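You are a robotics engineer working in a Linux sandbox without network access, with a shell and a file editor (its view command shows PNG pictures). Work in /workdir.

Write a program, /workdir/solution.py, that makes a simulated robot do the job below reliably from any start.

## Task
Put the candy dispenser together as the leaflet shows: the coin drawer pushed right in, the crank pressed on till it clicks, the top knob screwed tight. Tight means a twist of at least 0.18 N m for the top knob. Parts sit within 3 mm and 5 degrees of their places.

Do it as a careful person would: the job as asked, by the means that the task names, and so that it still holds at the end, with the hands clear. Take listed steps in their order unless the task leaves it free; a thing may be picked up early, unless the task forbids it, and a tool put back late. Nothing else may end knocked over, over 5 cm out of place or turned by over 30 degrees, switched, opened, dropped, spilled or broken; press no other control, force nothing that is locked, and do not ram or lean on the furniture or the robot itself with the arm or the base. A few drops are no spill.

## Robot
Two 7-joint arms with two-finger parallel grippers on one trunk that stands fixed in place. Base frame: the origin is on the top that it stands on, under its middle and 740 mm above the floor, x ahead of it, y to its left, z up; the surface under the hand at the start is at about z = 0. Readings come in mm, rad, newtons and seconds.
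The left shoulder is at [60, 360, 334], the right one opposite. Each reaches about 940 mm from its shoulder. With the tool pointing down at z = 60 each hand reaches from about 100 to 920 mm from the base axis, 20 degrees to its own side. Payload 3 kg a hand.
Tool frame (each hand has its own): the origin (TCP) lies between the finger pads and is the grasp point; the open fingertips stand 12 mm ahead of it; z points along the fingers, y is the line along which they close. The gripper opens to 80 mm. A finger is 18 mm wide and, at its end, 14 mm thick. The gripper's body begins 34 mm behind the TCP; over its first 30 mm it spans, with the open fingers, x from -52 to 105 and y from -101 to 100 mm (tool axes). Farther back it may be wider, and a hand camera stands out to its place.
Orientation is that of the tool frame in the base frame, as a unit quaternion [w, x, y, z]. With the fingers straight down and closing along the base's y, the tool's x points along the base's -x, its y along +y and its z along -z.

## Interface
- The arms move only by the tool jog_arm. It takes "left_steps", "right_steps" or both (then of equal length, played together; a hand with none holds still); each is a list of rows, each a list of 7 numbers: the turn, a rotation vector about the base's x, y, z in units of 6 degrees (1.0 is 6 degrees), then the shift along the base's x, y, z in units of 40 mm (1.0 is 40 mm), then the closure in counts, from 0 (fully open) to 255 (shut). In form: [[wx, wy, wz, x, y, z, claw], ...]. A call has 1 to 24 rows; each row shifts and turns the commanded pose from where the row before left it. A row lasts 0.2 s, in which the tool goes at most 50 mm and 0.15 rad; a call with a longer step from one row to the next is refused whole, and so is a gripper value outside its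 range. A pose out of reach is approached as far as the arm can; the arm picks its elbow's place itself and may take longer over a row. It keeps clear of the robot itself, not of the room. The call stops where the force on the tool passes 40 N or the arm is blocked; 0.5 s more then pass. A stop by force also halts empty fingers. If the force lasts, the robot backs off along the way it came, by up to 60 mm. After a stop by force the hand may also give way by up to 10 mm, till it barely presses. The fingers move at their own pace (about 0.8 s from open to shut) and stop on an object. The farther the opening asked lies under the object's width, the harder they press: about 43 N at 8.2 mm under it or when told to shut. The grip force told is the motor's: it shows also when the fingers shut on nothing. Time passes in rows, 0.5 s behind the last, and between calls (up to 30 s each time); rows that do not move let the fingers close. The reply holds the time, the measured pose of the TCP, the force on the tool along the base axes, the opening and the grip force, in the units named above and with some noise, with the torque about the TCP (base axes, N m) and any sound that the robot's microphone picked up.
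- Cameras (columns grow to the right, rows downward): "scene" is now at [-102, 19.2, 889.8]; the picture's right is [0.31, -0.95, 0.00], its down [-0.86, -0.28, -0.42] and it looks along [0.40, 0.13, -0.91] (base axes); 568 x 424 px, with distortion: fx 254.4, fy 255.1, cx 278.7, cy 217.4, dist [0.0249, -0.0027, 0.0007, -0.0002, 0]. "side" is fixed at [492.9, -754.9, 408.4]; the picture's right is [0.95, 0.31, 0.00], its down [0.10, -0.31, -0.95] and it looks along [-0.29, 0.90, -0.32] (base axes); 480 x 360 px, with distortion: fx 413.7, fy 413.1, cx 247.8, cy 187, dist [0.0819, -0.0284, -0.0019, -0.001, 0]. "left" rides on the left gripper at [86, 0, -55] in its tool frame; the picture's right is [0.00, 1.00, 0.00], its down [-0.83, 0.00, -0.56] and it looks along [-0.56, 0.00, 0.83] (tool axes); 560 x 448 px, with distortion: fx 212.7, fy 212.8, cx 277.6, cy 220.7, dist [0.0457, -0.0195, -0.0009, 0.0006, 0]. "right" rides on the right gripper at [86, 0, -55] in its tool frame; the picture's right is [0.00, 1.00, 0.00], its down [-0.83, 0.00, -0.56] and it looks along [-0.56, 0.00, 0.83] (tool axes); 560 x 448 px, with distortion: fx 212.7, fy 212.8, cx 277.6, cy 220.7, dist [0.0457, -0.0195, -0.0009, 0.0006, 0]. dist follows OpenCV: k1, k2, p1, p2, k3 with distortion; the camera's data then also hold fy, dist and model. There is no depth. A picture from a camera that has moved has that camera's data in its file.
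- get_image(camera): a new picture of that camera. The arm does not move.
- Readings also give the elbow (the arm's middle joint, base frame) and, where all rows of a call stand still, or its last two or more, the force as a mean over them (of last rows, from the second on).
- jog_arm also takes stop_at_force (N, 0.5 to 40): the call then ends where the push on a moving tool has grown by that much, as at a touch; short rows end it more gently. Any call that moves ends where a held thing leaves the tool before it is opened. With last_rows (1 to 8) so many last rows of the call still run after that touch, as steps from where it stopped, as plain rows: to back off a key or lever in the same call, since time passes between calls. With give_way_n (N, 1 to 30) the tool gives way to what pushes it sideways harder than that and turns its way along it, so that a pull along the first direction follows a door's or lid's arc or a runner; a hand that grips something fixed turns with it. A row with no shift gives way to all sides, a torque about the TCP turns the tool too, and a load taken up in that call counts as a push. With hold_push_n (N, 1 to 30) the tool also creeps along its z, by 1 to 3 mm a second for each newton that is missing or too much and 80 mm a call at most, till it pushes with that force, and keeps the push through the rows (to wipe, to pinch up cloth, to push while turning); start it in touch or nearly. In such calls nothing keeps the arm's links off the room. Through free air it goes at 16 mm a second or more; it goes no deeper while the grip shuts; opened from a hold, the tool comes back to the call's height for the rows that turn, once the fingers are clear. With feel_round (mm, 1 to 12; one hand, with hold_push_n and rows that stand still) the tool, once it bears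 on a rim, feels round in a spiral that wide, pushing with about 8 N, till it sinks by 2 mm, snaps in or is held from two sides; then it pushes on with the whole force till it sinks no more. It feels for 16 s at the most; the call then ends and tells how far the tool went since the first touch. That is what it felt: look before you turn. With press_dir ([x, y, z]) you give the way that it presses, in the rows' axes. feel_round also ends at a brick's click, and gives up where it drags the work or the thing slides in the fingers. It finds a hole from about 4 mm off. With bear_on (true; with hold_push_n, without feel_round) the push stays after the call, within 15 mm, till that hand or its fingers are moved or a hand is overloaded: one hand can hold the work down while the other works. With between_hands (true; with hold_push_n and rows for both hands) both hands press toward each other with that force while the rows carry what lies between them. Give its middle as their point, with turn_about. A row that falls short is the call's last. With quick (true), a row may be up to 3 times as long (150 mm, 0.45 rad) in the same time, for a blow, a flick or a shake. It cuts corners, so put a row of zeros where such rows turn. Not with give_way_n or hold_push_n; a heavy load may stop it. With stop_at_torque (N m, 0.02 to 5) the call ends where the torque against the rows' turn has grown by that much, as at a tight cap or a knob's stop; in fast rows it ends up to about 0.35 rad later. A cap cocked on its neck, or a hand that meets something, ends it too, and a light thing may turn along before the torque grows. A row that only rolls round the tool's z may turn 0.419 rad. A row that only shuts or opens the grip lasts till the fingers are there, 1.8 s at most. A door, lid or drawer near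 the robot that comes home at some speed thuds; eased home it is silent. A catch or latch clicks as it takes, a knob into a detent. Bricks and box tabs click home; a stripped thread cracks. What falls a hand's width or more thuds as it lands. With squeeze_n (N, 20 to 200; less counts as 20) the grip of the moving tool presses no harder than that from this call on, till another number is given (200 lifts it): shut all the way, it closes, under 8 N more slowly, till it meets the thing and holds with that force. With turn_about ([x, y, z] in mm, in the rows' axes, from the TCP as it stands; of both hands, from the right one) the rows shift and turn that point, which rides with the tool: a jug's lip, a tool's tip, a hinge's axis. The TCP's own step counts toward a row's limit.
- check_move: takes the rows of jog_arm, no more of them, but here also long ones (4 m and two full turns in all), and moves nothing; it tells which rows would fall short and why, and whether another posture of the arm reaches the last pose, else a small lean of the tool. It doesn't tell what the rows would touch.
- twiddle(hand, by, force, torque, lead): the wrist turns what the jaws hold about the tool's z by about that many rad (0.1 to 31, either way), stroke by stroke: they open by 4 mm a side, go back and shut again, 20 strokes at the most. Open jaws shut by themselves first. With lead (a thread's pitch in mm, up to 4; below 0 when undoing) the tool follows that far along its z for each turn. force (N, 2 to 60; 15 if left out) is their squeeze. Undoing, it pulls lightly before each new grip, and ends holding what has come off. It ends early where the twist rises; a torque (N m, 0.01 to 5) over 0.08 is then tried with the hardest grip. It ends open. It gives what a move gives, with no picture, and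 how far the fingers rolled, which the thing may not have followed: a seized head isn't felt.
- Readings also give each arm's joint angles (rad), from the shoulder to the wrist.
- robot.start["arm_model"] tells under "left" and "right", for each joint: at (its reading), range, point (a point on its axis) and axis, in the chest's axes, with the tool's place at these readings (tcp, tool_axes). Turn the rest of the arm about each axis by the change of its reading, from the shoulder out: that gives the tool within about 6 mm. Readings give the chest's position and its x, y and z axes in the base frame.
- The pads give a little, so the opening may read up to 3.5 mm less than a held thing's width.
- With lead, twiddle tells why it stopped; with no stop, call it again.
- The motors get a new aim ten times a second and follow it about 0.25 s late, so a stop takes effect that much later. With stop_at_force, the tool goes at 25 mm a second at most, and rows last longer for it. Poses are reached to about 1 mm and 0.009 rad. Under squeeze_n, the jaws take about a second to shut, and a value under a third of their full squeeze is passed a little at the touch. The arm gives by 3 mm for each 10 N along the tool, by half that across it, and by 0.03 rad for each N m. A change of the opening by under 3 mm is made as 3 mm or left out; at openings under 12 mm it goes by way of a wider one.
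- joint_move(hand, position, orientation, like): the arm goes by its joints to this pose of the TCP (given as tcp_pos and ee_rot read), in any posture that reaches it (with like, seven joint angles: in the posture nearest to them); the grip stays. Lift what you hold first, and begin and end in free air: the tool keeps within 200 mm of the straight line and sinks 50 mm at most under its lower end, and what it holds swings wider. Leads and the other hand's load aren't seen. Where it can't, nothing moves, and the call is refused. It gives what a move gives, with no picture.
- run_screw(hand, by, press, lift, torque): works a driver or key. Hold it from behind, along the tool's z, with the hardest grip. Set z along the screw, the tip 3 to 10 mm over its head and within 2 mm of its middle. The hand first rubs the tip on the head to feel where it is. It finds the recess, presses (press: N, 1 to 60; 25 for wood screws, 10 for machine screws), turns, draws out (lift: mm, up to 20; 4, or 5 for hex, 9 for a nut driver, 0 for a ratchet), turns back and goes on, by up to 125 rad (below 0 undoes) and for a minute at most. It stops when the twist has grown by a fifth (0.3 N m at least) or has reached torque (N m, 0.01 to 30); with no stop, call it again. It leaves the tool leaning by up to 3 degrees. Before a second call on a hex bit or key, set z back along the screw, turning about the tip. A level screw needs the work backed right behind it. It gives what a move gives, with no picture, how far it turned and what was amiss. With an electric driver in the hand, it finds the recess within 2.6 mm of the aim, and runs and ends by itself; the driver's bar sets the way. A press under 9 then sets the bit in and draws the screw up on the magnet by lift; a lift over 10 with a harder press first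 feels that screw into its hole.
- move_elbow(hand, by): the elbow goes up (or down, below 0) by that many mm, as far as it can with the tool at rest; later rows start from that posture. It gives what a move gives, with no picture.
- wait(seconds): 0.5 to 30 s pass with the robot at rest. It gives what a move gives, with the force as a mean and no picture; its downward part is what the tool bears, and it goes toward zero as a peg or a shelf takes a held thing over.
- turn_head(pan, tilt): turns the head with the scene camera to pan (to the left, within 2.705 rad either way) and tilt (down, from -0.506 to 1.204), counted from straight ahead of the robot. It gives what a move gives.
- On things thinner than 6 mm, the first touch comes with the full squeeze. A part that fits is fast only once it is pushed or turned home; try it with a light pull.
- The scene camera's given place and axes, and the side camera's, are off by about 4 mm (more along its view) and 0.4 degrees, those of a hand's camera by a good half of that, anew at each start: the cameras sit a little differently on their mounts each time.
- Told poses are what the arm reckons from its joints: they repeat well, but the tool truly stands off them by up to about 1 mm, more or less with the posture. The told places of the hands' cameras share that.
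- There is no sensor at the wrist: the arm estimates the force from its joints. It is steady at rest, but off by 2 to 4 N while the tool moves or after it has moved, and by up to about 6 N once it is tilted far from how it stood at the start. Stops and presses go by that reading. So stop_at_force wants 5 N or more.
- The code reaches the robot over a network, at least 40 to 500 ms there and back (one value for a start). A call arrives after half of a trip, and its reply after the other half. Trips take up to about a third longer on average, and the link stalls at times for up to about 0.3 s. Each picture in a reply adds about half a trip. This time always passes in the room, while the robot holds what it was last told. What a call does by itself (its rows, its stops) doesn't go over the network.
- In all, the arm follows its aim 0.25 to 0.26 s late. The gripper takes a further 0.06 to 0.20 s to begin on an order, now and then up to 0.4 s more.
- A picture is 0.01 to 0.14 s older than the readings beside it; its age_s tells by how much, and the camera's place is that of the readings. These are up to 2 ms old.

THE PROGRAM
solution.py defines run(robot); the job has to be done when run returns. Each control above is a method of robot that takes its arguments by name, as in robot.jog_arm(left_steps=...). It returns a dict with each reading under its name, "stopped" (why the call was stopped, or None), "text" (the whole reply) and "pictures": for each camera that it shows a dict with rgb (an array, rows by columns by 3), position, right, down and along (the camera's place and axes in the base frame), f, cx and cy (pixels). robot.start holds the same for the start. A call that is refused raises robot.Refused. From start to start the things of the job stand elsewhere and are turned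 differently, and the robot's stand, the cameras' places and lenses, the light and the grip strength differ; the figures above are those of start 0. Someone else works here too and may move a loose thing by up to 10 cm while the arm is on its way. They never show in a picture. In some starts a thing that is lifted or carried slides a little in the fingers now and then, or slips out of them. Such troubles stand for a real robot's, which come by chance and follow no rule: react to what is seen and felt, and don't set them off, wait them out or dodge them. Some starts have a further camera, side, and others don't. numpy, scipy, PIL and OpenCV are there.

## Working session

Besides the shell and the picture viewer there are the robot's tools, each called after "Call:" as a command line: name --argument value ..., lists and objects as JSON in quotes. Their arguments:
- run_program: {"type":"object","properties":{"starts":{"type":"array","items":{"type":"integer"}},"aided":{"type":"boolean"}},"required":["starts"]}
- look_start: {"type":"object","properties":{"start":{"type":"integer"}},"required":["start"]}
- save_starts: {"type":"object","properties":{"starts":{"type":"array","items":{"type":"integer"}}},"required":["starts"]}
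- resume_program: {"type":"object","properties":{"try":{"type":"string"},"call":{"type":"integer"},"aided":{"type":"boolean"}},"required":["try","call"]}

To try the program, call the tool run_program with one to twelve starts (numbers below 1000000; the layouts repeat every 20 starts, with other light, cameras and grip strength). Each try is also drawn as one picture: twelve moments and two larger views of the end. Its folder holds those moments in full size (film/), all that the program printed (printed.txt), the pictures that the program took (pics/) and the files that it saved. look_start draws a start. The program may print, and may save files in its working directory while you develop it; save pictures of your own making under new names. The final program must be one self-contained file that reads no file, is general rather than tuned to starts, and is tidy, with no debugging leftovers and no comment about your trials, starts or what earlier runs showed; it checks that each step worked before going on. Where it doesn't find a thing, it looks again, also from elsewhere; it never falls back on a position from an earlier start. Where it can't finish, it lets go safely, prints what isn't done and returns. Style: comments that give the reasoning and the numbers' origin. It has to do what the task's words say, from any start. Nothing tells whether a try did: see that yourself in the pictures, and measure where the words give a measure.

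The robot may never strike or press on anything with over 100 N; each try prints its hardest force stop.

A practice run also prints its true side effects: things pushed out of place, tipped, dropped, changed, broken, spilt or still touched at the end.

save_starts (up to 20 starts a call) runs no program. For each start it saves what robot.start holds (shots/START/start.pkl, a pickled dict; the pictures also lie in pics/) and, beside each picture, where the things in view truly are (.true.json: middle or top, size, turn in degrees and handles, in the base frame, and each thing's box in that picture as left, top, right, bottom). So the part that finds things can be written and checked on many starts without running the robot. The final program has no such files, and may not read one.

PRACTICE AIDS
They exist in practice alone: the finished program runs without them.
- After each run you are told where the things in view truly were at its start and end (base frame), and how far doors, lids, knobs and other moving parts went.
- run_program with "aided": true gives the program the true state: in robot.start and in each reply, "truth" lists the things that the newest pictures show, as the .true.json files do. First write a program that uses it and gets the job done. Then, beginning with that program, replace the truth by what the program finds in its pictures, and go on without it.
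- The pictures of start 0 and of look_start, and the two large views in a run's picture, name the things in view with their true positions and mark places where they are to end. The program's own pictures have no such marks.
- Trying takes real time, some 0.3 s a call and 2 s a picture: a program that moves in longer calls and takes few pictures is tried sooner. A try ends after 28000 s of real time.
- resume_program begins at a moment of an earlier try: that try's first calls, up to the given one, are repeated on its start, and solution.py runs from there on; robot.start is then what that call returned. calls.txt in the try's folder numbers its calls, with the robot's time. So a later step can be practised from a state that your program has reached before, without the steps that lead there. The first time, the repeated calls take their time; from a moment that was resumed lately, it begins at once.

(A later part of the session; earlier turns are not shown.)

```bash
cd /workdir && cat src/70_grips.py src/75_plans.py src/77_station.py
```

```text
# ---------------------------------------------------------------------------
# How each part is held, and the way that it takes to its seat
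# ---------------------------------------------------------------------------

HOVER = 65.0   # mm over a grip from which the hand's camera has the whole part in view
ROD_OPENING = 44.0
THREADED = ("wheel", "guard", "dome", "knob")   # these have a hub, whose bore leaves the rod 0.3 mm a side
LEANS = (-33 * DEG, 53 * DEG)   # beyond these, the camera or the hand's back meets the table
NECK_OUT_OF_REACH = 100 * DEG   # the tilt from which the globe overhangs its neck


class Grip:
    """The tool's pose in the part's frame, the opening to come with, and the width between the pads."""

    def __init__(self, tool, opening, width, cost=0.0):
        self.tool, self.opening, self.width, self.cost = tool, opening, width, cost


def over(point, floor, heading, lean):
    """A tool pose above `point` whose fingers' lowest corner (9 x 12.3 mm from the TCP) is at height `floor`."""
    return tool_pose([*point, floor + 12.3 * math.cos(lean) + 9.0 * abs(math.sin(lean))], heading, lean)


def crank_grips(frame):
    """Across the ends of its bar, so that the pads line it up. The leans are those that it has on the pin."""
    grips, middle = [], carry(frame, 21.3 * AHEAD)
    for twin in PARTS["crank"].twins:
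        for lean in (33, 41, 60):
            tool = frame @ twin @ tool_pose([0.0, 0.0, 0.0], math.pi, lean * DEG)
            if tool[2, 2] < 0.0 and LEANS[0] < math.asin(tool[2, 0]) < LEANS[1]:
                tool = over(middle[:2], max(middle[2] - 11.0, 1.2), bearing(tool[:3, 0]), math.asin(tool[2, 0]))
                grips.append(Grip(inverse(frame) @ tool, 70.0, 46.0))
    return grips


def round_grips(name, leans):
    """Rings are taken by their wall: they are wider than the jaws open, and the gasket would squash."""
    radius, floor, opening, width = {
        "wheel": (0.0, 10.5, 50.0, 22.0), "guard": (0.0, 4.0, 50.0, 22.0), "gasket": (44.5, 1.2, 32.0, 7.0),
        "globe": (0.0, 99.4, 80.0, 66.0), "ring": (37.6, 4.0, 30.0, 6.0), "dome": (0.0, 16.5, 56.0, 27.0),
        "knob": (0.0, 8.0, 56.0, 27.0)}[name]
    headings = (-90, 90) if radius else range(0, 120, 15) if name in ("wheel", "guard") else (0,)
    # The globe's neck is only 6 mm high, and a leaning finger touches it with a corner.
    grips = [Grip(over((radius, 0.0), floor, heading * DEG, lean * DEG), opening, width, abs(lean) / 12.0 * (name == "globe"))
             for heading in headings for lean in leans]
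    if len(leans) > 1 and name in THREADED:
        # Close to an obstacle, a hub can be had with more lean, a little higher up, by the pads' lowest corners.
        grips += [Grip(over(-short * level(heading * DEG)[:2], max(floor, least), heading * DEG, lean * DEG), opening, width, 1.5)
                  for heading in headings for lean, short, least in ((-38, 0.0, 12.5), (57, 5.0, 8.5))]
    return grips


def seating_grips(name, frame):
    """The grips with which the part, lying at `frame`, can be brought to its seat.

    The rod is longer than the fingers. With a lean of over 45 degrees it passes between the
    hand's body and its camera, so whatever has to go far down the rod is held that way.
    """
    if name == "drawer":
        return [Grip(over((19.0, 0.0), 1.8, math.pi, 45 * DEG), 44.0, 15.0)]
    if name == "crank":
        return crank_grips(frame)
    return round_grips(name, (47,) if name in ("wheel", "guard", "gasket") else (0,))


def finger_height(tool, opening):
    """How high the lowest corner of the open fingers is."""
    return tool[2, 3] - np.abs(tool[2, :3]) @ [9.0, opening / 2 + 14.0, 12.3]


def pinches(frame, leans, point, axis, opening, width, cost):
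    """Grips along `axis` on that point of a small part, raised as far as the fingers need to clear the table."""
    axis, grips = frame[:3, :3] @ axis, []
    if abs(axis[2]) < 0.3:   # the pads will line it up
        axis = unit(axis * [1.0, 1.0, 0.0])
    for side, lean in itertools.product((-1, 1), leans):
        down = unit(axis[2] * axis - UP)
        tool = pose(carry(frame, point), np.column_stack([side * np.cross(axis, down), side * axis, down]) @ turn(lean * DEG * ASIDE))
        rise = max(1.2 - finger_height(tool, opening), 3.0)
        if rise < 10.0 and abs(axis[2]) < 0.7:
            grips.append(Grip(inverse(frame) @ shifted(tool, rise * UP), opening, width, cost))
    return grips


def fetching_grips(name, frame, leans):
    """The grips that are good enough to move the part to another place on the table."""
    if name == "drawer":   # by its handle, without leaning over its front plate; across its tray; or by its back wall
        holds = [((17.0, 0.0), 1.8, 0, 44.0, 15.0), ((-20.0, 0.0), 3.0, 0, 80.0, 58.0), ((-53.0, 0.0), 6.0, 90, 24.0, 3.0)]
        return [Grip(over(point, floor, (heading + side) * DEG, lean * DEG), opening, width, cost=0.4 * k)
                for k, (point, floor, heading, opening, width) in enumerate(holds) for side in (0, 180) for lean in leans
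                if k > 0 or lean * math.cos(side * DEG) < 16]
    if name == "crank":    # by the ends of its bar, across one of them, or by its hub
        holds = [(21.3 * AHEAD, ASIDE, 70.0, 46.0, 0.0), (7.0 * AHEAD, UP, 36.0, 18.0, 0.8)]
        holds += [((21.3, side * 19.0, 0.0), axis, 34.0, 13.0, 0.4) for side in (-1, 1) for axis in (AHEAD, UP)]
        return [grip for hold in holds for grip in pinches(frame, leans, *hold)]
    if name == "knob" and is_askew(name, frame):
        return pinches(frame, leans, 16.3 * UP, ASIDE, 50.0, 27.0, 0.0)
    if name == "globe" and is_askew(name, frame):   # by its neck, which alone can stand it up, or by the 7 mm high wall of its foot
        by_foot = [Grip(pose(rotation=turn(math.pi * AHEAD)) @ over((38.3, 0.0), -6.0, side * 90 * DEG, lean * DEG), 26.0, 5.0,
                        6.0 + abs(lean) / 40.0) for side in (-1, 1) for lean in leans]
        return by_foot + round_grips(name, leans) * (tilt_of(frame) < NECK_OUT_OF_REACH)
    return round_grips(name, leans)


def resting(frame):
    """The same height and tilt, but at the origin, with the y axis (which is level) along y."""
    return pose(frame[2, 3] * UP, spin(math.pi / 2 - bearing(frame[:3, 1])) @ frame[:3, :3])


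# How high over its seat a part is let go: where the rod would reach the hand, or a finger the base.
LET_GO = {"wheel": 72.0, "guard": 56.0, "gasket": 2.5, "globe": 0.0, "ring": 3.0, "dome": 0.0, "knob": 0.0}


def route(name):
    """The part's poses in the base's frame, from where it waits while the base is measured to where it is let go."""
    seat = PARTS[name].seat
    if name == "drawer":   # it passes the crank's pin by 8 mm; the hand's back would meet the base on the last 22 mm
        return [shifted(seat, [76.0, 0.0, 35.0]), shifted(seat, [76.0, 0.0, -seat[2, 3]]),
                shifted(seat, 60.0 * AHEAD), shifted(seat, 22.0 * AHEAD)]
    if name == "crank":
        return [shifted(seat, 50.0 * AHEAD), shifted(seat, 16.0 * AHEAD), seat]
    return [shifted(seat, (ROD_TOP + 20.0 - seat[2, 3]) * UP), shifted(seat, LET_GO[name] * UP)]


def pick_ways(name, frame, held):
    """Straight down to a grip or, for a leaning hand, also along its fingers, under what overhangs."""
    tool, load = frame @ inverse(held), load_balls(name, held)
    hover, back = shifted(tool, HOVER * UP), tool @ pose(-170.0 * UP)
    straight = [overhead(hover, load), overhead(hover, load), hover, tool]
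    slanting = [overhead(back, load), back, tool @ pose(-HOVER * UP), tool]
    if name == "globe" and is_askew(name, frame):   # on any other way, a finger would hook it by its opening
        return [slanting]
    return [straight, slanting] if tool[2, 2] > -0.95 else [straight]


def lookouts(tool, base):
    """Two poses beside `tool` from which the camera sees the rod past the load, from ways 90 degrees apart."""
    camera = tool @ MOUNT
    ahead = level(bearing(camera[:3, 2]))
    shift = (base[:3, 3] - camera[:3, 3]) * [1.0, 1.0, 0.0] - 50.0 * ahead
    return [shifted(tool, shift + side * 52.0 * np.cross(UP, ahead)) for side in (-1, 1)]


def rod_tools(base, leans):
    """Tool poses on the rod. At this height its end stays 12 mm short of the hand's body."""
    return [tool_pose(carry(base, 246.0 * UP), heading * DEG, lean * DEG)
            for heading in range(0, 360, 30) for lean in leans]


def pushing_tool(base, out):
    """The pose at which the shut fingertips touch the drawer's handle while it is `out` mm short of home."""
    return base @ shifted(PARTS["drawer"].seat, (22.6 + out) * AHEAD) @ seating_grips("drawer", None)[0].tool


def seat_way(name, base, twin, held):
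    """The tool's way when it holds the part at `held` and sets it turned by `twin`."""
    tools = [base @ stop @ twin @ inverse(held) for stop in route(name)]
    load = load_balls(name, held)
    if name in ("drawer", "crank"):   # the drawer hides the base from above, unless it is tipped aside
        lookout = tools[0] @ pose(rotation=turn(-32 * DEG * ASIDE * (name == "drawer")))
        return [overhead(lookout, load), overhead(tools[0], load), *tools]
    tools = lookouts(tools[0], base) + tools
    return [overhead(tools[0], load), *tools]


# ---------------------------------------------------------------------------
# Choosing the arm, the grip and, where need be, a better place for a part
# ---------------------------------------------------------------------------

def grouped(grips):
    """The grips that come with the same opening, so that they can be planned together."""
    return [[grip for grip in grips if grip.opening == opening] for opening in {grip.opening for grip in grips}]


def pick_plans(rig, name, frame, grips, arms=None, sunk=0.0):
    """Plans that come down on the part at `frame`, the best first. Each tells its grip.

    To lay a part down, the fingers may be `sunk` mm too low: it then drops by that much.
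    """
    twins = [pose()] if name == "crank" else PARTS[name].twins
    found = []
    for group in grouped(grips):
        offers = [(way, grip) for grip in group for twin in twins for way in pick_ways(name, frame @ twin, inverse(grip.tool))
                  if finger_height(way[-1], grip.opening) > -sunk]
        for plan in rig.plans([way for way, _ in offers], arms, gap=group[0].opening, load=NO_LOAD,
                              blocks=rig.blocks((name,))):
            plan.grip = offers[plan.index][1]
            plan.cost += plan.grip.cost + max(-finger_height(plan.way[-1], plan.grip.opening), 0.0)
            found.append(plan)
    return sorted(found, key=lambda plan: plan.cost)


def grasping_plans(rig, name, enough=0.0):
    """Plans that get hold of the part in any way. Further leans are tried till one costs less than `enough`."""
    frame, found = rig.places[name], []
    for leans in ((0,), (-27, -14, 15, 30, 42, 51), (-32, -21, -7, 7, 22, 36, 46)):
        found += pick_plans(rig, name, frame, fetching_grips(name, frame, leans))
        if found and min(plan.cost for plan in found) < (enough if len(leans) == 1 else 4.0):
            break
    return sorted(found, key=lambda plan: plan.cost)


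def holding_plans(rig, work, base):
    """Plans for the other arm to take the rod while the arm of `work` is on the last stretch of its way."""
    worker = work.arm.balls(work.path[-3:])
    ways = [[overhead(tool @ pose(-60.0 * UP)), tool @ pose(-60.0 * UP), tool] for tool in rod_tools(base, (-25, 0, 30))]
    return work.arm.other.plans(ways, ROD_OPENING, NO_LOAD, rig.blocks(("base", "crank")), worker, rig.base_blocks(base))


def seat_plans(rig, name, base, held, width, arms=None):
    """Plans that bring the part, held at `held`, to its seat. Each tells how the part is turned there."""
    twins = PARTS[name].twins
    found = rig.plans([seat_way(name, base, twin, held) for twin in twins], arms, gap=width + 16.0,
                      load=load_balls(name, held), blocks=rig.blocks((name, "base")), tall=rig.base_blocks(base))
    for plan in found:
        plan.twin = twins[plan.index]
    if name == "crank":
        found = [plan for arm in rig.arms for plan in [plan for plan in found if plan.arm is arm][:3]]
        for plan in found:
            plan.cost += min((hold.cost for hold in holding_plans(rig, plan, base)), default=math.inf)
        found = sorted((plan for plan in found if plan.cost < math.inf), key=lambda plan: plan.cost)
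    return found


def seating_costs(rig, name, frame, base):
    """What it costs to seat the part, for each pair of an arm and a grip that can do it."""
    costs = {}
    for grip in seating_grips(name, frame):
        for plan in seat_plans(rig, name, base, inverse(grip.tool), grip.width)[::-1]:
            costs[plan.arm, grip] = plan.cost
    return costs


def direct_plans(rig, name, frame, costs):
    """Plans that pick the part up at `frame` such that it can be seated without a change of grip."""
    found = []
    for arm in rig.arms:
        for plan in pick_plans(rig, name, frame, [grip for user, grip in costs if user is arm], [arm]):
            plan.cost += costs[arm, plan.grip]
            found.append(plan)
    return sorted(found, key=lambda plan: plan.cost)


def free_spots(rig, name, near, reserved):
    """Places on the table with room round them and within easy reach, the best first."""
    spots = np.array([(x, y, 0.0) for x in range(170, 620, 30) for y in range(-540, 541, 30)])
    spots = spots[rig.on_table(spots, 90.0)]
    blocks = rig.blocks((name,)) + rig.fixed + list(reserved)
    size = np.max(np.linalg.norm(PARTS[name].balls[:, :2], axis=1) + PARTS[name].balls[:, 3])
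    for_part = room_left(spots[:, None] + 5 * UP, np.array([size]), blocks)
    for_hand = room_left(spots[:, None] + 90 * UP, np.zeros(1), blocks, enough=190.0)
    reach = np.min([np.linalg.norm((spots - arm.chain.points[1])[:, :2], axis=1) for arm in rig.arms], 0)
    merit = (np.minimum(for_part, 50.0) + 0.6 * np.minimum(for_hand, 190.0) - 0.5 * np.maximum(400.0 - reach, 0.0)
             - 0.04 * np.linalg.norm(spots[:, :2] - near[:2], axis=1))
    chosen = []
    for k in np.argsort(-merit):
        if for_part[k] > 18.0 and all(np.linalg.norm(spots[k] - spot) > 65.0 for spot in chosen):
            chosen.append(spots[k])
    return chosen[:14]


def turns_on_table(name, frame, spot):
    """The poses in which the part can be laid down at that spot: as it lies now but turned, or else more upright.

    The hand can turn a thing by some 80 degrees between two places on the table. So what lies on its top
    is laid on its side first; and the small parts, let go 4 mm up and leaning a little, settle by themselves.
    """
    headings = np.arange(6) * 60 * DEG
    if not is_askew(name, frame):
        return [shifted(twin @ resting(frame), spot) for twin in spins(12 if name in ("drawer", "crank") else 1)]
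    if name == "globe":
        return [pose(spot)] + [tipped_globe(spot, heading, tilt * DEG) for heading in headings for tilt in (63, 84)]
    if name == "knob":
        slant = turn((105 if tilt_of(frame) > 135 * DEG else 18) * DEG * ASIDE)
        return [shifted(grounded(name, spot, spin(heading) @ slant), 4.0 * UP) for heading in headings]
    if name == "crank":
        rest = shifted(PATTERNS[name][0].rest, 4.0 * UP)
        return [pose(spot, spin(heading)) @ rest @ twin for heading in headings for twin in PARTS[name].twins]
    return turns_on_table(name, pose(), spot)


def fetch_plans(rig, name, base, reserved):
    """Plans that pick the part up to lay it where a direct plan works, or at least better. Each tells that pose."""
    frame, picks, askew = rig.places[name], {}, is_askew(name, rig.places[name])
    costs = seating_costs(rig, name, PATTERNS[name][0].rest if askew else frame, base)
    for plan in grasping_plans(rig, name) if costs else []:
        picks.setdefault((plan.arm, plan.grip), plan)
    picks = [plan for arm in rig.arms for plan in [plan for plan in picks.values() if plan.arm is arm][:12 if askew else 4]]
    found = []
    for tried, spot in enumerate(free_spots(rig, name, frame[:3, 3], reserved) if picks else []):
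        for goal in turns_on_table(name, frame, spot):
            if name == "globe" and is_askew(name, goal):   # from there it has yet to be stood up by its neck
                onward = [6.0 + tilt_of(goal) + plan.cost for plan in pick_plans(rig, name, goal, round_grips(name, (42,)))]
            elif is_askew(name, goal):
                onward = [0.0]
            else:
                onward = [plan.cost for plan in direct_plans(rig, name, goal, costs)]
            for pick in picks if onward else []:
                for plan in pick_plans(rig, name, goal, [pick.grip], [pick.arm], 4.0)[:1]:
                    option = Plan(pick.arm, pick.index, pick.way, pick.path, pick.cost + plan.cost + onward[0])
                    option.grip, option.goal = pick.grip, goal
                    found.append(option)
        if found and (tried > 4 or min(plan.cost for plan in found) < min(pick.cost for pick in picks) + 1.0 + 0.7 * tried):
            break
    return sorted(found, key=lambda plan: plan.cost)


# ---------------------------------------------------------------------------
# Where the base is worked on
# ---------------------------------------------------------------------------

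BASE_RADIUS = 80.0   # to its corners
BASE_LIFT = 8.0      # it is carried so low that a slip does no harm


class Station:
    """A pose for the base, and the parts that must be moved out of the way first."""

    def __init__(self, frame, hindering, cost):
        self.frame, self.hindering, self.cost = frame, hindering, cost

    def reserved(self, rig):
        """The room that the base needs on its way there, and the hand and wrist before its front."""
        way = [between(rig.places["base"], self.frame, share) for share in np.linspace(0.0, 1.0, 8)]
        return ([block(frame, radius=BASE_RADIUS + 10.0, top=30.0) for frame in way] + rig.base_blocks(self.frame)
                + [block(self.frame, (150, 150), 0, 30.0, (210, 0))])


def picking_cost(rig, name):
    """What it costs to get hold of the part at all. Mostly an upright hand will do."""
    return min((plan.cost for plan in grasping_plans(rig, name, enough=1.5)), default=math.inf)


def working_cost(rig, base, hindering=()):
    """How awkward the work is with the base at that pose; infinite if some of it cannot be done."""
    present, cost = rig.places, 0.0
    rig.places = {name: frame for name, frame in present.items() if name not in hindering} | {"base": base}
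    try:
        # The gasket goes deepest down the rod and the globe is the bulkiest: where they can be seated, all can.
        for name in ("drawer", "crank", "gasket", "globe"):
            if name in present and cost < math.inf:
                cost += min(seating_costs(rig, name, present[name], base).values(), default=math.inf)
        for name, frame in rig.places.items():
            if name in PARTS and apart(frame, base)[0] < 230.0 and cost < math.inf:
                cost += 0.3 * picking_cost(rig, name)
    finally:
        rig.places = present
    return cost


def stations(rig):
    """Stations at which a hand can get before the base's front, the most promising first."""
    present = rig.places["base"][:3, 3]
    spots = np.array([present] + [(x, y, 0.0) for x in range(210, 600, 25) for y in range(-500, 501, 25)])
    spots = spots[rig.on_table(spots, 130.0) & (np.linalg.norm(spots - present, axis=1) < 420.0)]
    ways = present + np.linspace(0.0, 1.0, 16)[:, None] * (spots[:, None] - present)
    frames = np.array([[shifted(twin, spot) for twin in spins(24)] for spot in spots])
    held = inverse(seating_grips("drawer", None)[0].tool)
    tools, load = frames @ route("drawer")[1] @ inverse(held), load_balls("drawer", held)

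    def in_the_way(blocks, of_hand=True):
        room = room_left(ways[:, :, None], np.array([BASE_RADIUS]), blocks)
        # The base may stand close to a thing where it is, so long as it moves away from it.
        blocked = (room < np.minimum(room[:, :1] - 1.0, 10.0)).any(1) | (room[:, -1] < 15.0)
        return blocked[:, None] | (of_hand & (rig.arms[0].hand_room(tools, 32.0, load, blocks) < 8.0))

    fixed = rig.blocks(("base", *PARTS))
    costs = np.where(in_the_way(fixed + rig.fixed) | ~rig.on_table(tools[..., :3, 3], 20.0), math.inf,
                     np.linalg.norm(spots - present, axis=1)[:, None] / 200.0)
    hinders = {name: in_the_way(rig.blocks_of(name), name != "drawer") for name in rig.places if name in PARTS}
    for name, hindered in hinders.items():
        costs[hindered] += (6.0 if name == "globe" else 2.0) + 0.3 * picking_cost(rig, name)   # a dropped globe rolls away
    order = [k for k in zip(*np.unravel_index(np.argsort(costs, None), costs.shape)) if costs[k] < math.inf]
    found = {}
    for first in range(0, len(order), 300):
        batch = order[first:first + 300]
        if len(found) > 60 and costs[batch[0]] > sorted(found.values())[30]:
            break
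        for plan in rig.plans([[tools[k]] for k in batch], gap=32.0, load=load, blocks=fixed):
            found.setdefault(batch[plan.index], costs[batch[plan.index]] + 3.0 * plan.cost)
    return [Station(frames[k], [name for name in hinders if hinders[name][k]], costs[k])
            for k in sorted(found, key=found.get)]


def carrying_plans(rig, goal):
    """Plans that take the base by its rod and set it down at `goal`."""
    present, ways = rig.places["base"], []
    for tool in rod_tools(present, (0,)):
        end = goal @ inverse(present) @ tool
        ways.append([overhead(tool), tool, shifted(tool, BASE_LIFT * UP), shifted(end, BASE_LIFT * UP), end, overhead(end)])
    return rig.plans(ways, gap=ROD_OPENING, load=NO_LOAD, blocks=rig.blocks(("base",)))


def best_station(rig, content):
    """The best station; None if the work costs less than `content` where the base is, or nothing is better."""
    least, best, tried = working_cost(rig, rig.places["base"]), None, []
    log("here", least)  #DBG
    for station in stations(rig) if least > content else []:
        if any(np.all(np.less(apart(station.frame, other), (40.0, 0.3))) for other in tried):
            continue
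        tried.append(station.frame)
        plans = carrying_plans(rig, station.frame)
        cost = station.cost + plans[0].cost + working_cost(rig, station.frame, station.hindering) if plans else math.inf
        log("station", station.frame[:2, 3], round(bearing(station.frame[:3, 0]) / DEG), station.hindering, round(station.cost, 1), round(cost, 1))  #DBG
        if cost + 1.0 < least:
            least, best = cost + 1.0, station
        if least < 5.0 + 0.6 * len(tried):
            break
    if least == math.inf:
        raise Trouble("there is no place for the base at which the hands can work")
    return best
```

```bash
cd /workdir && cat src/80_steps.py src/85_front.py
```

```text
# ---------------------------------------------------------------------------
# Taking a part, laying it down, and moving the base
# ---------------------------------------------------------------------------

def measure_held(arm, view):
    """Where the part sits in the hand. Between flat pads it can slide along them and turn about their line."""
    edges, held, to_part = PARTS[arm.holds].raised_edges, arm.held, inverse(arm.held)

    def shape(eye, up):
        return edges(carry(to_part, eye), to_part[:3, :3] @ up).placed(held)

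    spread = [1.5, 0.3, 1.5, 0.01, 0.03, 0.01]
    found = fit([view], shape, view.tool, spread, reach=(4, 2.5, 1.5, 1.5))
    starts = [(x, 0.0, z, 0.0, swing, 0.0) for x, z, swing in (
        (4, 0, 0), (-4, 0, 0), (0, 4, 0), (0, -3, 0), (0, 8, 0), (0, 0, 0.15), (0, 0, -0.15), (0, 0, 0.35), (0, 0, -0.35))]
    slid = max((fit([view], shape, nudged(view.tool, np.array(start)), 3 * np.array(spread)) for start in starts),
               key=lambda other: other.support)
    log("in hand", arm.holds, arm.gap, *[(round(f.support, 2), f.count, (inverse(view.tool) @ f.frame)[:3, 3], turn_vector((inverse(view.tool) @ f.frame)[:3, :3]) / DEG) for f in (found, slid)], at=(arm.holds, view.tool @ held))  #DBG
    if slid.support > found.support + (0.3 if arm.holds == "crank" else 0.15):   # its chrome shows few true edges
        found = slid
    frame = found.frame @ held
    if arm.holds in ("wheel", "guard"):   # a round hub can also roll between them
        frame = fit([view], edges, frame, [0.3, 0.3, 0.3, 0.0, 0.0, 0.2], reach=(9, 6, 4, 2.5, 1.5, 1.5)).frame
    return inverse(view.tool) @ frame


def check_grip(arm, view):
    """Follow a small slide of the part in the fingers; after a large one, its way must be planned anew."""
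    held, arm.held = arm.held, measure_held(arm, view)
    if any(np.greater(apart(held, arm.held), (6.0, 0.1))):
        raise Trouble("it slid in the fingers")


def come_down(arm, tool, back=UP):
    """Go on to a pose against the way `back`, the last stretch by feel; gives how far short of it something was met."""
    arm.advance(shifted(tool, 26.0 * unit(back)), pace=1.5 * SLOW, rest=1)
    arm.way_back.insert(0, arm.tool)
    short = arm.creep(tool, force=8.0, pace=2.5)
    if not short and not arm.holds and apart(arm.tool, tool)[0] > 0.7:
        arm.settle(tool)
    return short


def shut_on(rig, arm, name, grip, tool):
    """Shut the jaws on a part for which `tool` is the exact pose.

    They line it up between them, so the hand's small error counts only along the pads.
    """
    error = inverse(arm.tool) @ tool
    arm.held = pose(error[:3, 3] * [1.0, 0.0, 1.0], turn(turn_vector(error[:3, :3]) * ASIDE)) @ inverse(grip.tool)
    if not arm.seize(name, grip.width):
        arm.grip(grip.opening)   # as they came, so that nothing stays wedged between them
        raise Trouble("the jaws did not shut on it")
    del rig.places[name], rig.missing[name]


def look_closely(rig, arm, name):
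    """The part's pose as seen from just before the grip. One that lies askew has just been measured from all round."""
    if is_askew(name, rig.places[name]):
        return rig.places[name]
    view = arm.look()
    found = measure_lying(name, [view], rig.places[name])
    log("lying", name, found.support, found.count, at=(name, found.frame))  #DBG
    # Dark edges in shadow show badly, so the pattern has a say too; but it cannot tell whether the globe stands.
    if found.support < 0.35 and (name == "globe" and not rig.setbacks or not check_place(rig, view, name)):
        raise Trouble("it is not where it was")
    return found.frame


def take(rig, name, plans):
    """Pick the part up by the best of the plans, after a close look. Gives that plan."""
    rig.missing[name] = middle_of(name, rig.places[name])
    plan = rig.begin(plans)
    arm, (top, above, hover, tool) = plan.arm, plan.way
    log("take", name, arm.name, "lean", round(math.asin(tool[2, 0]) / DEG), "cost", plan.cost)  #DBG
    arm.set_gap(plan.grip.opening)
    arm.follow(top, rest=2)
    check_place(rig, arm.look(), name)
    arm.advance(above)
    arm.advance(hover, rest=2)
    frame = look_closely(rig, arm, name)
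    back, tool = (hover - tool)[:3, 3], frame @ inverse(rig.places[name]) @ tool
    rig.places[name] = arm.came_from = frame
    if come_down(arm, tool, back) > 1.0:
        raise Trouble("a finger met something on the way down")
    shut_on(rig, arm, name, plan.grip, tool)
    arm.back_off()
    return plan


def lay_down(rig, arm, goals):
    """Lay what the hand holds on the table, at the first of these poses that it can get to."""
    name, grip = arm.holds, Grip(inverse(arm.held), min(arm.gap + 20.0, 80.0), arm.gap)
    offers = (pick_plans(rig, name, goal, [grip], [arm], 10.0) for goal in goals)
    _, above, hover, tool = rig.begin(next(filter(None, offers), [])).way
    arm.advance(above)
    arm.advance(hover)
    rolls = is_askew(name, arm.came_from)   # so it must not be dragged, and has to be found anew
    if come_down(arm, shifted(tool, 0.5 * UP), UP if rolls else (hover - tool)[:3, 3]) > 14.0:
        raise Trouble("something lies where it was to be laid down")
    rig.places[name] = tool @ arm.held
    log("laid", name, round(tilt_of(rig.places[name]) / DEG), "lean", round(math.asin(tool[2, 0]) / DEG), "short", apart(arm.tool, tool)[0], at=(name, rig.places[name]))  #DBG
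    if rolls:
        rig.missing[name] = middle_of(name, rig.places.pop(name))
        del arm.way_back[0]   # the way out leads along the fingers
    arm.release()
    arm.back_off()


def put_back(rig, arm):
    """Lay what the hand holds where it came from, or else on any free spot."""
    name, frame = arm.holds, arm.came_from
    spots = free_spots(rig, name, frame[:3, 3], Station(rig.places["base"], [], 0.0).reserved(rig))
    goals = [goal for spot in spots for goal in turns_on_table(name, frame, spot)]
    lay_down(rig, arm, [frame] * (rig.setbacks < 3 and not is_askew(name, frame)) + goals)


def move_part(rig, name, base, reserved=()):
    """Lay the part where it can be picked up with a grip that seats it. Neighbours that hem it in go first."""
    frame = rig.places[name]
    distances = {other: apart(rig.places[other], frame)[0] for other in rig.places if other in PARTS and other != name}
    neighbours = sorted((other for other in distances if distances[other] < 200.0), key=distances.get)
    plans = fetch_plans(rig, name, base, reserved)
    while neighbours and not plans:
        other = neighbours.pop(0)
        aside = fetch_plans(rig, other, base, [*reserved, block(frame, radius=150.0, top=30.0)])
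        if aside:
            plan = take(rig, other, aside)
            lay_down(rig, plan.arm, [plan.goal])
            plans = fetch_plans(rig, name, base, reserved)
    plan = take(rig, name, plans)
    lay_down(rig, plan.arm, [plan.goal])


def pick_up(rig, name):
    """Take the part with a grip that can seat it. Gives the arm."""
    for _ in range(3):
        costs = seating_costs(rig, name, rig.places[name], rig.places["base"])
        plans = direct_plans(rig, name, rig.places[name], costs)
        if plans:
            return take(rig, name, plans).arm
        if costs:
            move_part(rig, name, rig.places["base"])
        else:
            place_base(rig)
    raise Trouble("no grip on it would bring it to its seat")


def carry_base(rig, goal):
    """Take the base by its rod and set it down at `goal`."""
    plan = rig.begin(carrying_plans(rig, goal))
    arm, (top, tool, lifted, arrived, end, above_end), planned = plan.arm, plan.way, rig.places["base"]
    arm.set_gap(ROD_OPENING)
    arm.follow(top, rest=2)
    shift = (measure_base(rig, [arm.look()]) - planned)[:3, 3]
    rig.missing["base"] = planned[:3, 3]
    come_down(arm, shifted(tool, shift))
    if not arm.seize("base", 6.0):
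        raise Trouble("the jaws did not shut on the base's rod")
    arm.way_back, rig.missing["base"] = [], goal[:3, 3]
    arm.settle(shifted(lifted, shift), pace=SLOW / 2)   # the arm gives under its weight
    arm.follow(arrived, pace=1.5 * SLOW, rest=1)
    arm.follow(end, pace=CREEP)
    rig.places["base"] = goal
    arm.release()
    arm.back_off()
    find_again(rig, "base")   # it may have turned in the grip


def place_base(rig):
    """See that the base stands where the hands can get at its front and over its rod."""
    for content in (5.0, 9.0, 14.0):
        station = best_station(rig, content)
        if station is None:
            return
        for name in station.hindering:
            move_part(rig, name, station.frame, station.reserved(rig))
        if any(np.greater(apart(station.frame, rig.places["base"]), (10.0, 0.1))):
            carry_base(rig, station.frame)


# ---------------------------------------------------------------------------
# The drawer and the crank
# ---------------------------------------------------------------------------

def come_before(rig, plan):
    """Come down before the base's front to the third pose of the plan, with a look from the first and one from there."""
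    arm, planned = plan.arm, rig.places["base"]
    arm.follow(plan.way[0], rest=2)
    move = measure_base(rig, [arm.past_load(arm.look())]) @ inverse(planned)
    arm.follow(move @ plan.way[1], rest=1)
    arm.advance(move @ plan.way[2], pace=BRISK, rest=2)
    view = arm.look()
    measure_base(rig, [arm.past_load(view)])
    return view


def hold_base(rig, work):
    """Press the base down by its rod with the other hand: alone, it slides at about 8 N."""
    plan = rig.begin(holding_plans(rig, work, rig.places["base"]))
    arm, (_, hover, tool) = plan.arm, plan.way
    log("holder", arm.name, "lean", round(math.asin(tool[2, 0]) / DEG), plan.cost)  #DBG
    arm.set_gap(ROD_OPENING)
    arm.follow(plan.way[0])
    if come_down(arm, tool, (hover - tool)[:3, 3]) > 3.0 or not arm.seize("base", 6.0):
        raise Trouble("the other hand did not get hold of the rod")
    arm.jog([arm.row()] * 8, hold_push_n=25.0, press_dir=[0.0, 0.0, -1.0], bear_on=True)


def clear_out(rig):
    """Take the hands away from the work. One that holds the base waits till the other is off the front."""
    for arm in rig.arms:
        if arm.other.holds == "base" and arm.way_back and apart(arm.tool, arm.way_back[0])[0] < 70.0:
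            arm.follow(arm.way_back.pop(0), pace=SLOW)
    for arm in sorted(rig.arms, key=lambda arm: -arm.tool[2, 3]):
        if arm.holds == "base":
            arm.relax(-UP)
            arm.holds = None
            arm.grip(ROD_OPENING)
        try:
            arm.back_off()
        except Trouble:   # where the robot will not go straight on, its joints may find a way
            if rig.reply["stopped"] or not rig.park(arm):
                raise
            arm.way_back = []


def insert_drawer(rig, arm):
    """Feed the drawer into its slot as far as the hand can go."""
    grip = seating_grips("drawer", None)[0]
    come_before(rig, rig.begin(seat_plans(rig, "drawer", rig.places["base"], arm.held, arm.gap, [arm])))
    waiting = [arm.tool] + arm.way_back

    # The slot leaves a millimetre. Gripped anew on the table before it, the drawer is level and at a known height.
    doorstep = rig.places["base"] @ route("drawer")[1]
    if come_down(arm, shifted(doorstep @ inverse(arm.held), 0.7 * UP)) > 20.0:
        raise Trouble("something lies before the base")
    rig.places["drawer"], rig.missing["drawer"] = doorstep, doorstep[:3, 3]
    arm.release()
    view = arm.look()
    lying = measure_lying("drawer", [view], doorstep)
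    log("doorstep", lying.support, (inverse(doorstep) @ lying.frame)[:3, 3], at=("drawer", lying.frame))  #DBG
    base = measure_base(rig, [view.past(load_balls("drawer", doorstep))])
    tool = doorstep @ pose((inverse(doorstep) @ lying.frame)[0, 3] * AHEAD) @ grip.tool
    arm.follow(shifted(tool, 5.0 * UP), pace=SLOW / 2)
    arm.settle(tool, pace=CREEP)
    shut_on(rig, arm, "drawer", grip, tool)

    # It is aimed at the middle of the slot's play, and where it catches, a little beside that.
    arm.follow(shifted(arm.tool, PARTS["drawer"].seat[2, 3] * UP), pace=SLOW / 2)
    for aside, rise in ((0.0, 0.7), (0.0, 0.7), (0.0, 1.4), (0.9, 0.7), (-0.9, 0.7), (0.0, 0.1)):
        before, deep = (base @ shifted(stop, [0.0, aside, rise]) @ inverse(arm.held) for stop in route("drawer")[2:])
        arm.settle(before)
        arm.way_back = [before] + waiting
        short = arm.creep(deep, pace=1.3)
        stood, base = base, measure_base(rig, [arm.past_load(arm.look())])
        log("deep", short, apart(stood, base)[0], arm.tool[2, 3] - tool[2, 3], at=("drawer", arm.tool @ arm.held))  #DBG
        if short + apart(stood, base)[0] < 12.0:
            arm.release()
            rig.built.append("drawer")
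            return arm.back_off()
    raise Trouble("it did not go into its slot")


def push_drawer(rig):
    """Push the drawer home with the shut fingertips, and measure how far it went."""
    start, end = pushing_tool(rig.places["base"], 40.0), pushing_tool(rig.places["base"], 0.0)
    plan = rig.begin(rig.plans([[overhead(start), overhead(start), start, end]], gap=0.0, load=NO_LOAD,
                               blocks=rig.blocks(("base",)), tall=rig.base_blocks(rig.places["base"])))
    arm = plan.arm
    arm.set_gap(0.0)
    come_before(rig, plan)
    if rig.setbacks:
        hold_base(rig, plan)
    arm.settle(pushing_tool(rig.places["base"], 36.0))
    arm.way_back.insert(0, arm.tool)
    # Pushed 5 mm too far, the base yields: it slides, and the drawer is sure to be at its stop.
    arm.creep(pushing_tool(rig.places["base"], -5.0), force=30.0 if rig.setbacks else 15.0)
    base = measure_base(rig, [arm.look()])
    out = (arm.tool - pushing_tool(base, 0.0))[:3, 3] @ base[:3, 0]
    log("out", out, arm.force, at=("drawer", base @ PARTS["drawer"].seat))  #DBG
    clear_out(rig)
    if abs(out) > 2.5:
        raise Trouble("it did not go right in")


def press_crank(rig, arm):
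    """Press the crank onto its pin till it clicks, while the other hand holds the base."""
    plan = rig.begin(seat_plans(rig, "crank", rig.places["base"], arm.held, arm.gap, [arm]))
    come_before(rig, plan)
    hold_base(rig, plan)
    view = arm.look()
    base = measure_base(rig, [arm.past_load(view)])
    check_grip(arm, view)
    before, seat = (base @ stop @ plan.twin @ inverse(arm.held) for stop in route("crank")[1:])
    inward = -base[:3, 0]
    arm.settle(before)
    arm.way_back.insert(0, before)
    rig.sounds = ""
    # The catch is met 1.2 mm short of home; a touch long before that is the pin's end.
    short = arm.creep(shifted(seat, 3.0 * inward), force=8.0, pace=1.0) - 3.0
    log("on pin", short, at=("crank", arm.tool @ arm.held))  #DBG
    if short > 4.5:
        arm.jog([arm.row()] * 8, hold_push_n=12.0, feel_round=4.0, press_dir=inward.tolist())
        short = (seat - arm.tool)[:3, 3] @ inward
        log("felt round", short, at=("crank", arm.tool @ arm.held))  #DBG
    for force in (14.0, 22.0, 30.0, 38.0):
        if short < 4.5 and not rig.clicked():
            arm.feel((4.0 + 0.3 * force) * inward, force, pace=0.7)   # the arm gives by 0.3 mm a newton
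            log("push", force, rig.clicked())  #DBG
    if not rig.clicked():
        raise Trouble("it did not click")
    arm.relax(inward)
    arm.release()
    rig.built.append("crank")
    arm.way_back[0] = shifted(arm.tool, -40.0 * inward)
    clear_out(rig)
```

```bash
cd /workdir && cat src/87_stack.py src/90_run.py; cat dev/log.py
```

```text
# ---------------------------------------------------------------------------
# The parts that go over the rod
# ---------------------------------------------------------------------------

THREAD_START = 264.5   # the knob's height when it is set on; tight, it is 5.5 turns lower


def sight_rod(rig, arm, plan):
    """Look at the base and the held part from both lookouts. Gives the base's frame, moved to where the rod's end is."""
    views = []
    for lookout in plan.way[1:3]:
        arm.follow(lookout, pace=BRISK, rest=2)
        views.append(arm.look())
    clear = [arm.past_load(view) for view in views]
    base = measure_base(rig, clear)
    bottom = 260.0 if "dome" in rig.built else 232.0
    rod = fit(clear, lambda eye, up: rod_edges(eye, up, bottom), base, [1.5, 1.5, 0.0, 0.0, 0.0, 0.0], (4, 2.5, 1.5, 1.5))
    log("rod", (rod.frame - base)[:3, 3], rod.support, rod.count)  #DBG
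    check_grip(arm, views[-1])
    return rod.frame if rod.support > 0.3 else base


def sight_seat(rig, view, base):
    """The base's frame, moved to the middle of the guard and then of the gasket, which show best from close by."""
    for name in ("guard", "gasket"):
        if name in rig.built:
            seat = base @ PARTS[name].seat
            found = fit([view], PARTS[name].edges, seat, [2.0, 2.0, 0.3, 0.0, 0.0, 0.2 * (name == "guard")])
            log("seat", name, (found.frame - seat)[:3, 3], found.support, at=(name, found.frame))  #DBG
            if found.support > 0.3:
                base = shifted(base, (found.frame - seat)[:3, 3] * [1.0, 1.0, 0.0])
    return base


def turn_back(arm, seat):
    """A hub rolls between the pads on its way down the rod. Turn the part's holes back to where they belong."""
    for _ in range(3):
        error = wrap(bearing(seat[:3, 0]) - bearing((arm.tool @ measure_held(arm, arm.look()))[:3, 0]), 120 * DEG)
        log("rolled", error / DEG)  #DBG
        if abs(error) < 1.5 * DEG:
            return
        arm.jog(arm.rows(pose(), pose(rotation=spin(np.clip(error, -0.2, 0.2))), SLOW) + [arm.row()] * 2)


def stack(rig, arm):
    """Bring the part down over the rod, and let it go."""
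    name = arm.holds
    plan = rig.begin(seat_plans(rig, name, rig.places["base"], arm.held, arm.gap, [arm]))
    base = sight_rod(rig, arm, plan)
    seat = PARTS[name].seat @ plan.twin
    last = THREAD_START if name == "knob" else seat[2, 3] + LET_GO[name]

    def tool_at(height):
        return shifted(base @ seat, (height - seat[2, 3]) * UP) @ inverse(arm.held)

    arm.follow(tool_at(ROD_TOP + 20.0), pace=BRISK)
    if name in THREADED:
        arm.settle(tool_at(ROD_TOP + 4.0))
        height = ROD_TOP - 10.0 + arm.creep(tool_at(ROD_TOP - 10.0), pace=1.0)
        log("threading", height, at=(name, arm.tool @ arm.held))  #DBG
        # The knob stops on the thread 3.5 mm down; after a touch, heights read 1 to 2.7 mm too high.
        if height > (ROD_TOP if name == "knob" else ROD_TOP - 4.0):
            raise Trouble("its bore missed the rod")
        short = 0.0 if name == "knob" else arm.creep(tool_at(last), force=8.0, pace=2.0 if name == "dome" else 4.0)
    else:
        arm.follow(tool_at(last + 20.0), pace=1.5 * SLOW, rest=2)
        view = arm.look()
        if name != "ring":
            base = sight_seat(rig, arm.past_load(view) if name == "gasket" else view, base)
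        check_grip(arm, view)
        arm.settle(tool_at(last + 10.0))
        short = arm.creep(tool_at(last))
        if name == "globe" and short > 2.0:   # its foot has met the gasket, in which it has 1.4 mm of play
            arm.jog([arm.row()] * 8, hold_push_n=8.0, feel_round=3.0, press_dir=(-UP).tolist())
            arm.relax(-UP)
            short = (arm.tool - tool_at(last))[2, 3]
            log("felt round", short, at=(name, arm.tool @ arm.held))  #DBG
    log("down", short, at=(name, arm.tool @ arm.held))  #DBG
    if name in ("wheel", "guard"):   # these two slide the rest of the way by themselves
        turn_back(arm, base @ seat)
    elif short > 3.0:
        raise Trouble("it stopped short of its seat")
    let_go = arm.tool
    arm.release()
    rig.missing[name] = base[:3, 3]
    arm.follow(shifted(let_go, 65.0 * UP), pace=BRISK, rest=2, gently=16.0)
    if not sits(rig, name, arm.look()):
        if name not in ("wheel", "guard") and come_down(arm, let_go) < 3.0 and arm.seize(name, arm.width):
            del rig.missing[name]
        raise Trouble("it does not sit on its seat")
    rig.built.append(name)
    del rig.missing[name]
    arm.back_off()


def red_share(view, frame, points, z):
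    """How much of these points, at that height in the frame, shows red; all of it if none shows."""
    points = carry(frame, np.column_stack([points, np.full(len(points), z)]))
    pixels = view.pixels(points[~view.hidden(points)])
    log("red", view.sample(pixels[None], colour_kinds(view)["red"]).mean())  #DBG
    return view.sample(pixels[None], colour_kinds(view)["red"]).mean() if len(pixels) else 1.0


def sits(rig, name, view, tight=False):
    """Whether the part shows on its seat. The fit is good to 3 mm; where the part is absent, its support stays under 0.17."""
    seat = rig.places["base"] @ (pose(THREAD_START * UP) if name == "knob" and not tight else PARTS[name].seat)
    # The gasket's edges look like those of its empty groove and the knob's like the dome's hub, but those are red.
    if name == "gasket":
        return red_share(view, seat, hoops(44.5), 9.4) < 0.2
    if name == "knob" and red_share(view, seat, hoops(3, 6, 9), 23.0) > 0.4:
        return False
    found = fit([view], PARTS[name].raised_edges, seat, [1.5, 1.5, 3.0, 0.03, 0.03, 0.2 * (name in ("wheel", "guard"))])
    change = inverse(seat) @ found.frame
    log("seated", name, change[:3, 3], turn_vector(change[:3, :3]) / DEG, found.support, found.count, at=(name, seat))  #DBG
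    return found.support > 0.2 and np.abs(change[:3, 3]).max() < 4.5 and tilt_of(change) < 5 * DEG


def twist(rig, arm, by, torque):
    """Turn the knob down by so many rad; tells whether that torque was reached first."""
    rig.call("twiddle", hand=arm.name, by=by, force=40.0, torque=torque, lead=1.0)
    log("twiddle", torque, rig.reply["fingers rolled"], rig.reply["stopped"], arm.tool[:3, 3], at=("knob", rig.places["base"] @ PARTS["knob"].seat))  #DBG
    if "hold nothing" in (rig.reply["stopped"] or ""):
        rig.built.remove("knob")
        rig.missing["knob"] = rig.places["base"][:3, 3]
        raise Trouble("the knob is not on the rod")
    return "rose to the torque" in (rig.reply["stopped"] or "")


def tighten_knob(rig):
    """Screw the knob down, and twist it well past the torque that is asked for."""
    put_on(rig, "knob")
    grip = seating_grips("knob", None)[0]
    plan = rig.begin(seat_plans(rig, "knob", rig.places["base"], inverse(grip.tool), grip.width))
    arm = plan.arm
    arm.set_gap(grip.width + 18.0)
    arm.follow(plan.way[0], rest=2)
    base = measure_base(rig, [arm.look()])
    # Halfway down the thread, the pads have its head between them however far it has been turned.
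    if come_down(arm, base @ shifted(PARTS["knob"].seat, 2.7 * UP) @ plan.twin @ grip.tool) > 3.0:
        raise Trouble("a finger met something on the way down")
    # It takes about 38 rad. The hand follows the thread, so after 48 it is set to the knob's height again.
    # A weak grip slips short of 0.32 N m; it is then enough that 0.21 is met again at once.
    tight = any(twist(rig, arm, 12.0, 0.21) for _ in range(4)) and (twist(rig, arm, 1.0, 0.32) or twist(rig, arm, 1.0, 0.21))
    arm.grip(grip.width + 18.0)
    arm.follow(shifted(arm.tool, 50.0 * UP), pace=BRISK, rest=2, gently=16.0)
    arm.way_back = []
    if not (tight and sits(rig, "knob", arm.look(), tight=True)):
        raise Trouble("the knob is not down and tight")
    arm.back_off()
    rig.park(arm)


# ---------------------------------------------------------------------------
# The job
# ---------------------------------------------------------------------------

TRIES = 10   # for each step


def put_on(rig, name):
    if name not in rig.built:
        arm = next((arm for arm in rig.arms if arm.holds == name), None) or pick_up(rig, name)
        {"drawer": insert_drawer, "crank": press_crank}.get(name, stack)(rig, arm)


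def recover(rig):
    """After a setback: get the hands clear, and find what may have moved."""
    for arm in rig.arms:
        if not arm.holds and arm.claw == 255.0:
            arm.release()
    clear_out(rig)
    for arm in rig.arms:
        # A part gets a second chance in the same grip; then it is taken anew.
        if arm.holds and (rig.setbacks % 2 == 0 or "base" in rig.missing):
            put_back(rig, arm)
    for name in sorted(rig.missing):
        # What was lost over the rod may have slid down onto its seat.
        over_rod = name in LET_GO and math.dist(rig.missing[name][:2], rig.places["base"][:2, 3]) < 60.0
        view = view_from(rig, rig.places["base"][:2, 3]) if over_rod and name not in rig.places else None
        if view and sits(rig, name, view):
            rig.built.append(name)
            del rig.missing[name]
        else:
            find_again(rig, name)
    for _ in range(6):   # a part on its top takes several grips to right, and the globe tends to roll back
        for name in [name for name in rig.places if is_askew(name, rig.places[name])][:1]:
            move_part(rig, name, rig.places["base"])
            for laid in sorted(rig.missing):
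                find_again(rig, laid)


def give_up(rig):
    """Leave the hands empty and clear, as far as that can still be done."""
    for rig.setbacks in range(TRIES):
        try:
            clear_out(rig)
            for arm in rig.arms:
                if arm.holds:
                    put_back(rig, arm)
            return
        except (Trouble, rig.robot.Refused):
            continue


def persist(rig, step):
    """Do a step, if need be in several tries."""
    rig.ruled_out = []
    for arm in rig.arms:
        arm.barred = []
    for rig.setbacks in range(TRIES):
        try:
            if rig.setbacks:
                recover(rig)
            return step(rig)
        except (Trouble, rig.robot.Refused) as trouble:
            log("SETBACK", trouble, dump=1)  #DBG
            reason = trouble
    raise Trouble(reason)


def run(robot):
    rig = Rig(robot)
    steps = [("looking over the table", survey), ("placing the base", place_base)]
    for name, part in PARTS.items():
        steps.append((f"putting on the {part.title}", lambda rig, name=name: put_on(rig, name)))
        if name == "drawer":
            steps.append(("pushing the drawer home", push_drawer))
    steps.append(("tightening the knob", tighten_knob))
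    try:
        while steps:
            log("STEP", steps[0][0])  #DBG
            persist(rig, steps[0][1])
            del steps[0]
        print("The candy dispenser is put together.")
    except Trouble as trouble:
        print(f"Not done: {', '.join(title for title, _ in steps)}. It failed because {trouble}.")
        give_up(rig)
    log("END")  #DBG


import pickle,time
np.set_printoptions(precision=1,suppress=True,linewidth=200)
NAMES={'candy dispenser base':'base','coin drawer':'drawer','dispenser crank':'crank','dispensing wheel':'wheel','guard plate':'guard','globe gasket':'gasket','dispenser globe':'globe','top ring':'ring','dispenser dome':'dome','top knob':'knob','leaflet':'leaflet'}
MID=dict(base=[3,0,134],drawer=[-14,0,11],crank=[14,0,0],wheel=[0,0,11],guard=[0,0,9],gasket=[0,0,4.7],globe=[0,0,52.5],ring=[0,0,5.5],dome=[0,0,14],knob=[0,0,13],leaflet=[0,0,133])
_S=dict(T={},n=0,rig=None,t0=time.process_time(),stamp={})
def log(*a,at=None,dump=None):
    g=_S['rig']
    if dump is not None:
        _S['d']=_S.get('d',0)+1; a=a+('[d%02d]'%_S['d'],)
        pickle.dump(dict(reply={k:v for k,v in g.reply.items() if k not in('pictures',)},start={k:v for k,v in g.robot.start.items() if k!='pictures'},places=g.places,built=g.built,missing=g.missing,table=g.table,setbacks=g.setbacks,
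          arms=[{k:getattr(m,k) for k in('holds','held','width','came_from','way_back','barred','mount','claw')} for m in g.arms],plan=(dump.arm.name,dump.way,dump.path) if dump!=1 else None),open('d%02d.pkl'%_S['d'],'wb'))
    s=' '.join('%.2f'%x if isinstance(x,(float,np.floating)) else str(x) for x in a)
    if at and at[1] is not None and at[0] in _S['T']:
        n,F=at; t=_S['T'][n]; d=np.array(t['centre'])-carry(F,MID[n])
        s+=' | true-est %s'%d
        if n in('base','drawer','crank','wheel','guard'): s+=' yaw %.0f'%(wrap(t['yaw']*DEG-(90*DEG if n in('base','drawer','crank') else 0)-bearing(F[:3,1])+90*DEG,(120 if n in('wheel','guard') else 180 if n=='crank' else 360)*DEG)/DEG)
        if _S['stamp'][n]!=_S['n']: s+=' (old)'
    s='%4.0f/%3.0f v%d '%(g.reply.get('clock',0) if g else 0,time.process_time()-_S['t0'],_S['n'])+s
    open('log.txt','a').write(s+'\n')
    if a[0] in ('SETBACK','END','AFTER','TRUTH'): print(s[:150],flush=True)
def _take(r):
    for t in r.get('truth',[]): _S['T'][NAMES[t['name']]]=t; _S['stamp'][NAMES[t['name']]]=_S['n']
_init=Rig.__init__
def _i(s,robot): _init(s,robot); _S['rig']=s; _take(robot.start)
Rig.__init__=_i
def _picture(s,cam):
    r=s.robot.get_image(camera=cam); _S['n']+=1; _take(r); return r['pictures'][cam]
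Rig.picture=_picture
_call=Rig.call
def _c(s,name,**k):
    try: _call(s,name,**k)
    finally:
        with open('full.txt','a') as f:
            h=k.get('hand') or ('left' if 'left_steps' in k else 'right'); r=s.reply
            rows=k.get(h+'_steps'); o={a:b for a,b in k.items() if not a.endswith('_steps') and a not in('like','orientation','position','hand')}
            f.write('%.1f v%d %s %s %s %s | pos %s F %s M %s gap %s | %s\n'%(r.get('clock',0),_S['n'],name,h,'' if rows is None else '%d rows d=%s claw %.0f'%(len(rows),np.sum(rows,0)[3:6]*40,rows[-1][6]),o or '',r.get(h+'_tcp_pos'),r.get(h+'_wrist_force'),r.get(h+'_moment'),r.get(h+'_finger_gap'),r.get('stopped') or ''))
        if s.reply.get('truth'): _take(s.reply)
        for l in s.reply['text'].split('\n'):
            if l.startswith('heard') or 'felt' in l or ('stopped' in l and 'as much as was asked' not in l and 'twist' not in l): log('   >',l[:200])
Rig.call=_c
_look=Arm.look
def _l(s):
    v=_look(s); g=s.rig
    pickle.dump(dict(arm=s.name,rgb=v.rgb,f=v.focal[0],fy=v.focal[1],cx=v.centre[0],cy=v.centre[1],dist=v.dist,camera=v.camera,tool=v.tool,gap=v.gap,holds=s.holds,held=s.held,places=dict(g.places),built=list(g.built),T={k:t for k,t in _S['T'].items() if _S['stamp'][k]==_S['n']},other=s.other.balls(),table=g.table),open('v%03d.pkl'%_S['n'],'wb'))
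    return v
Arm.look=_l
_cf=Arm.can_follow
def _can(s,goals):
    rb=s.rig.robot; poses=[s.tool,*goals]
    rows=[s.row(e[:3,3]-b[:3,3],turn_vector(e[:3,:3]@b[:3,:3].T)) for b,e in zip(poses,poses[1:])]
    t=rb.check_move(**{f"{s.name}_steps":rows})['text']; ok="would fall short" not in t
    if not ok: log('   > check',s.name,goals[-1][:3,3],'head %.0f lean %.0f'%(bearing(goals[-1][:3,0])/DEG,math.asin(goals[-1][2,0])/DEG),s.joints,t.replace('\n',' ')[:330])
    return ok
Arm.can_follow=_can
```

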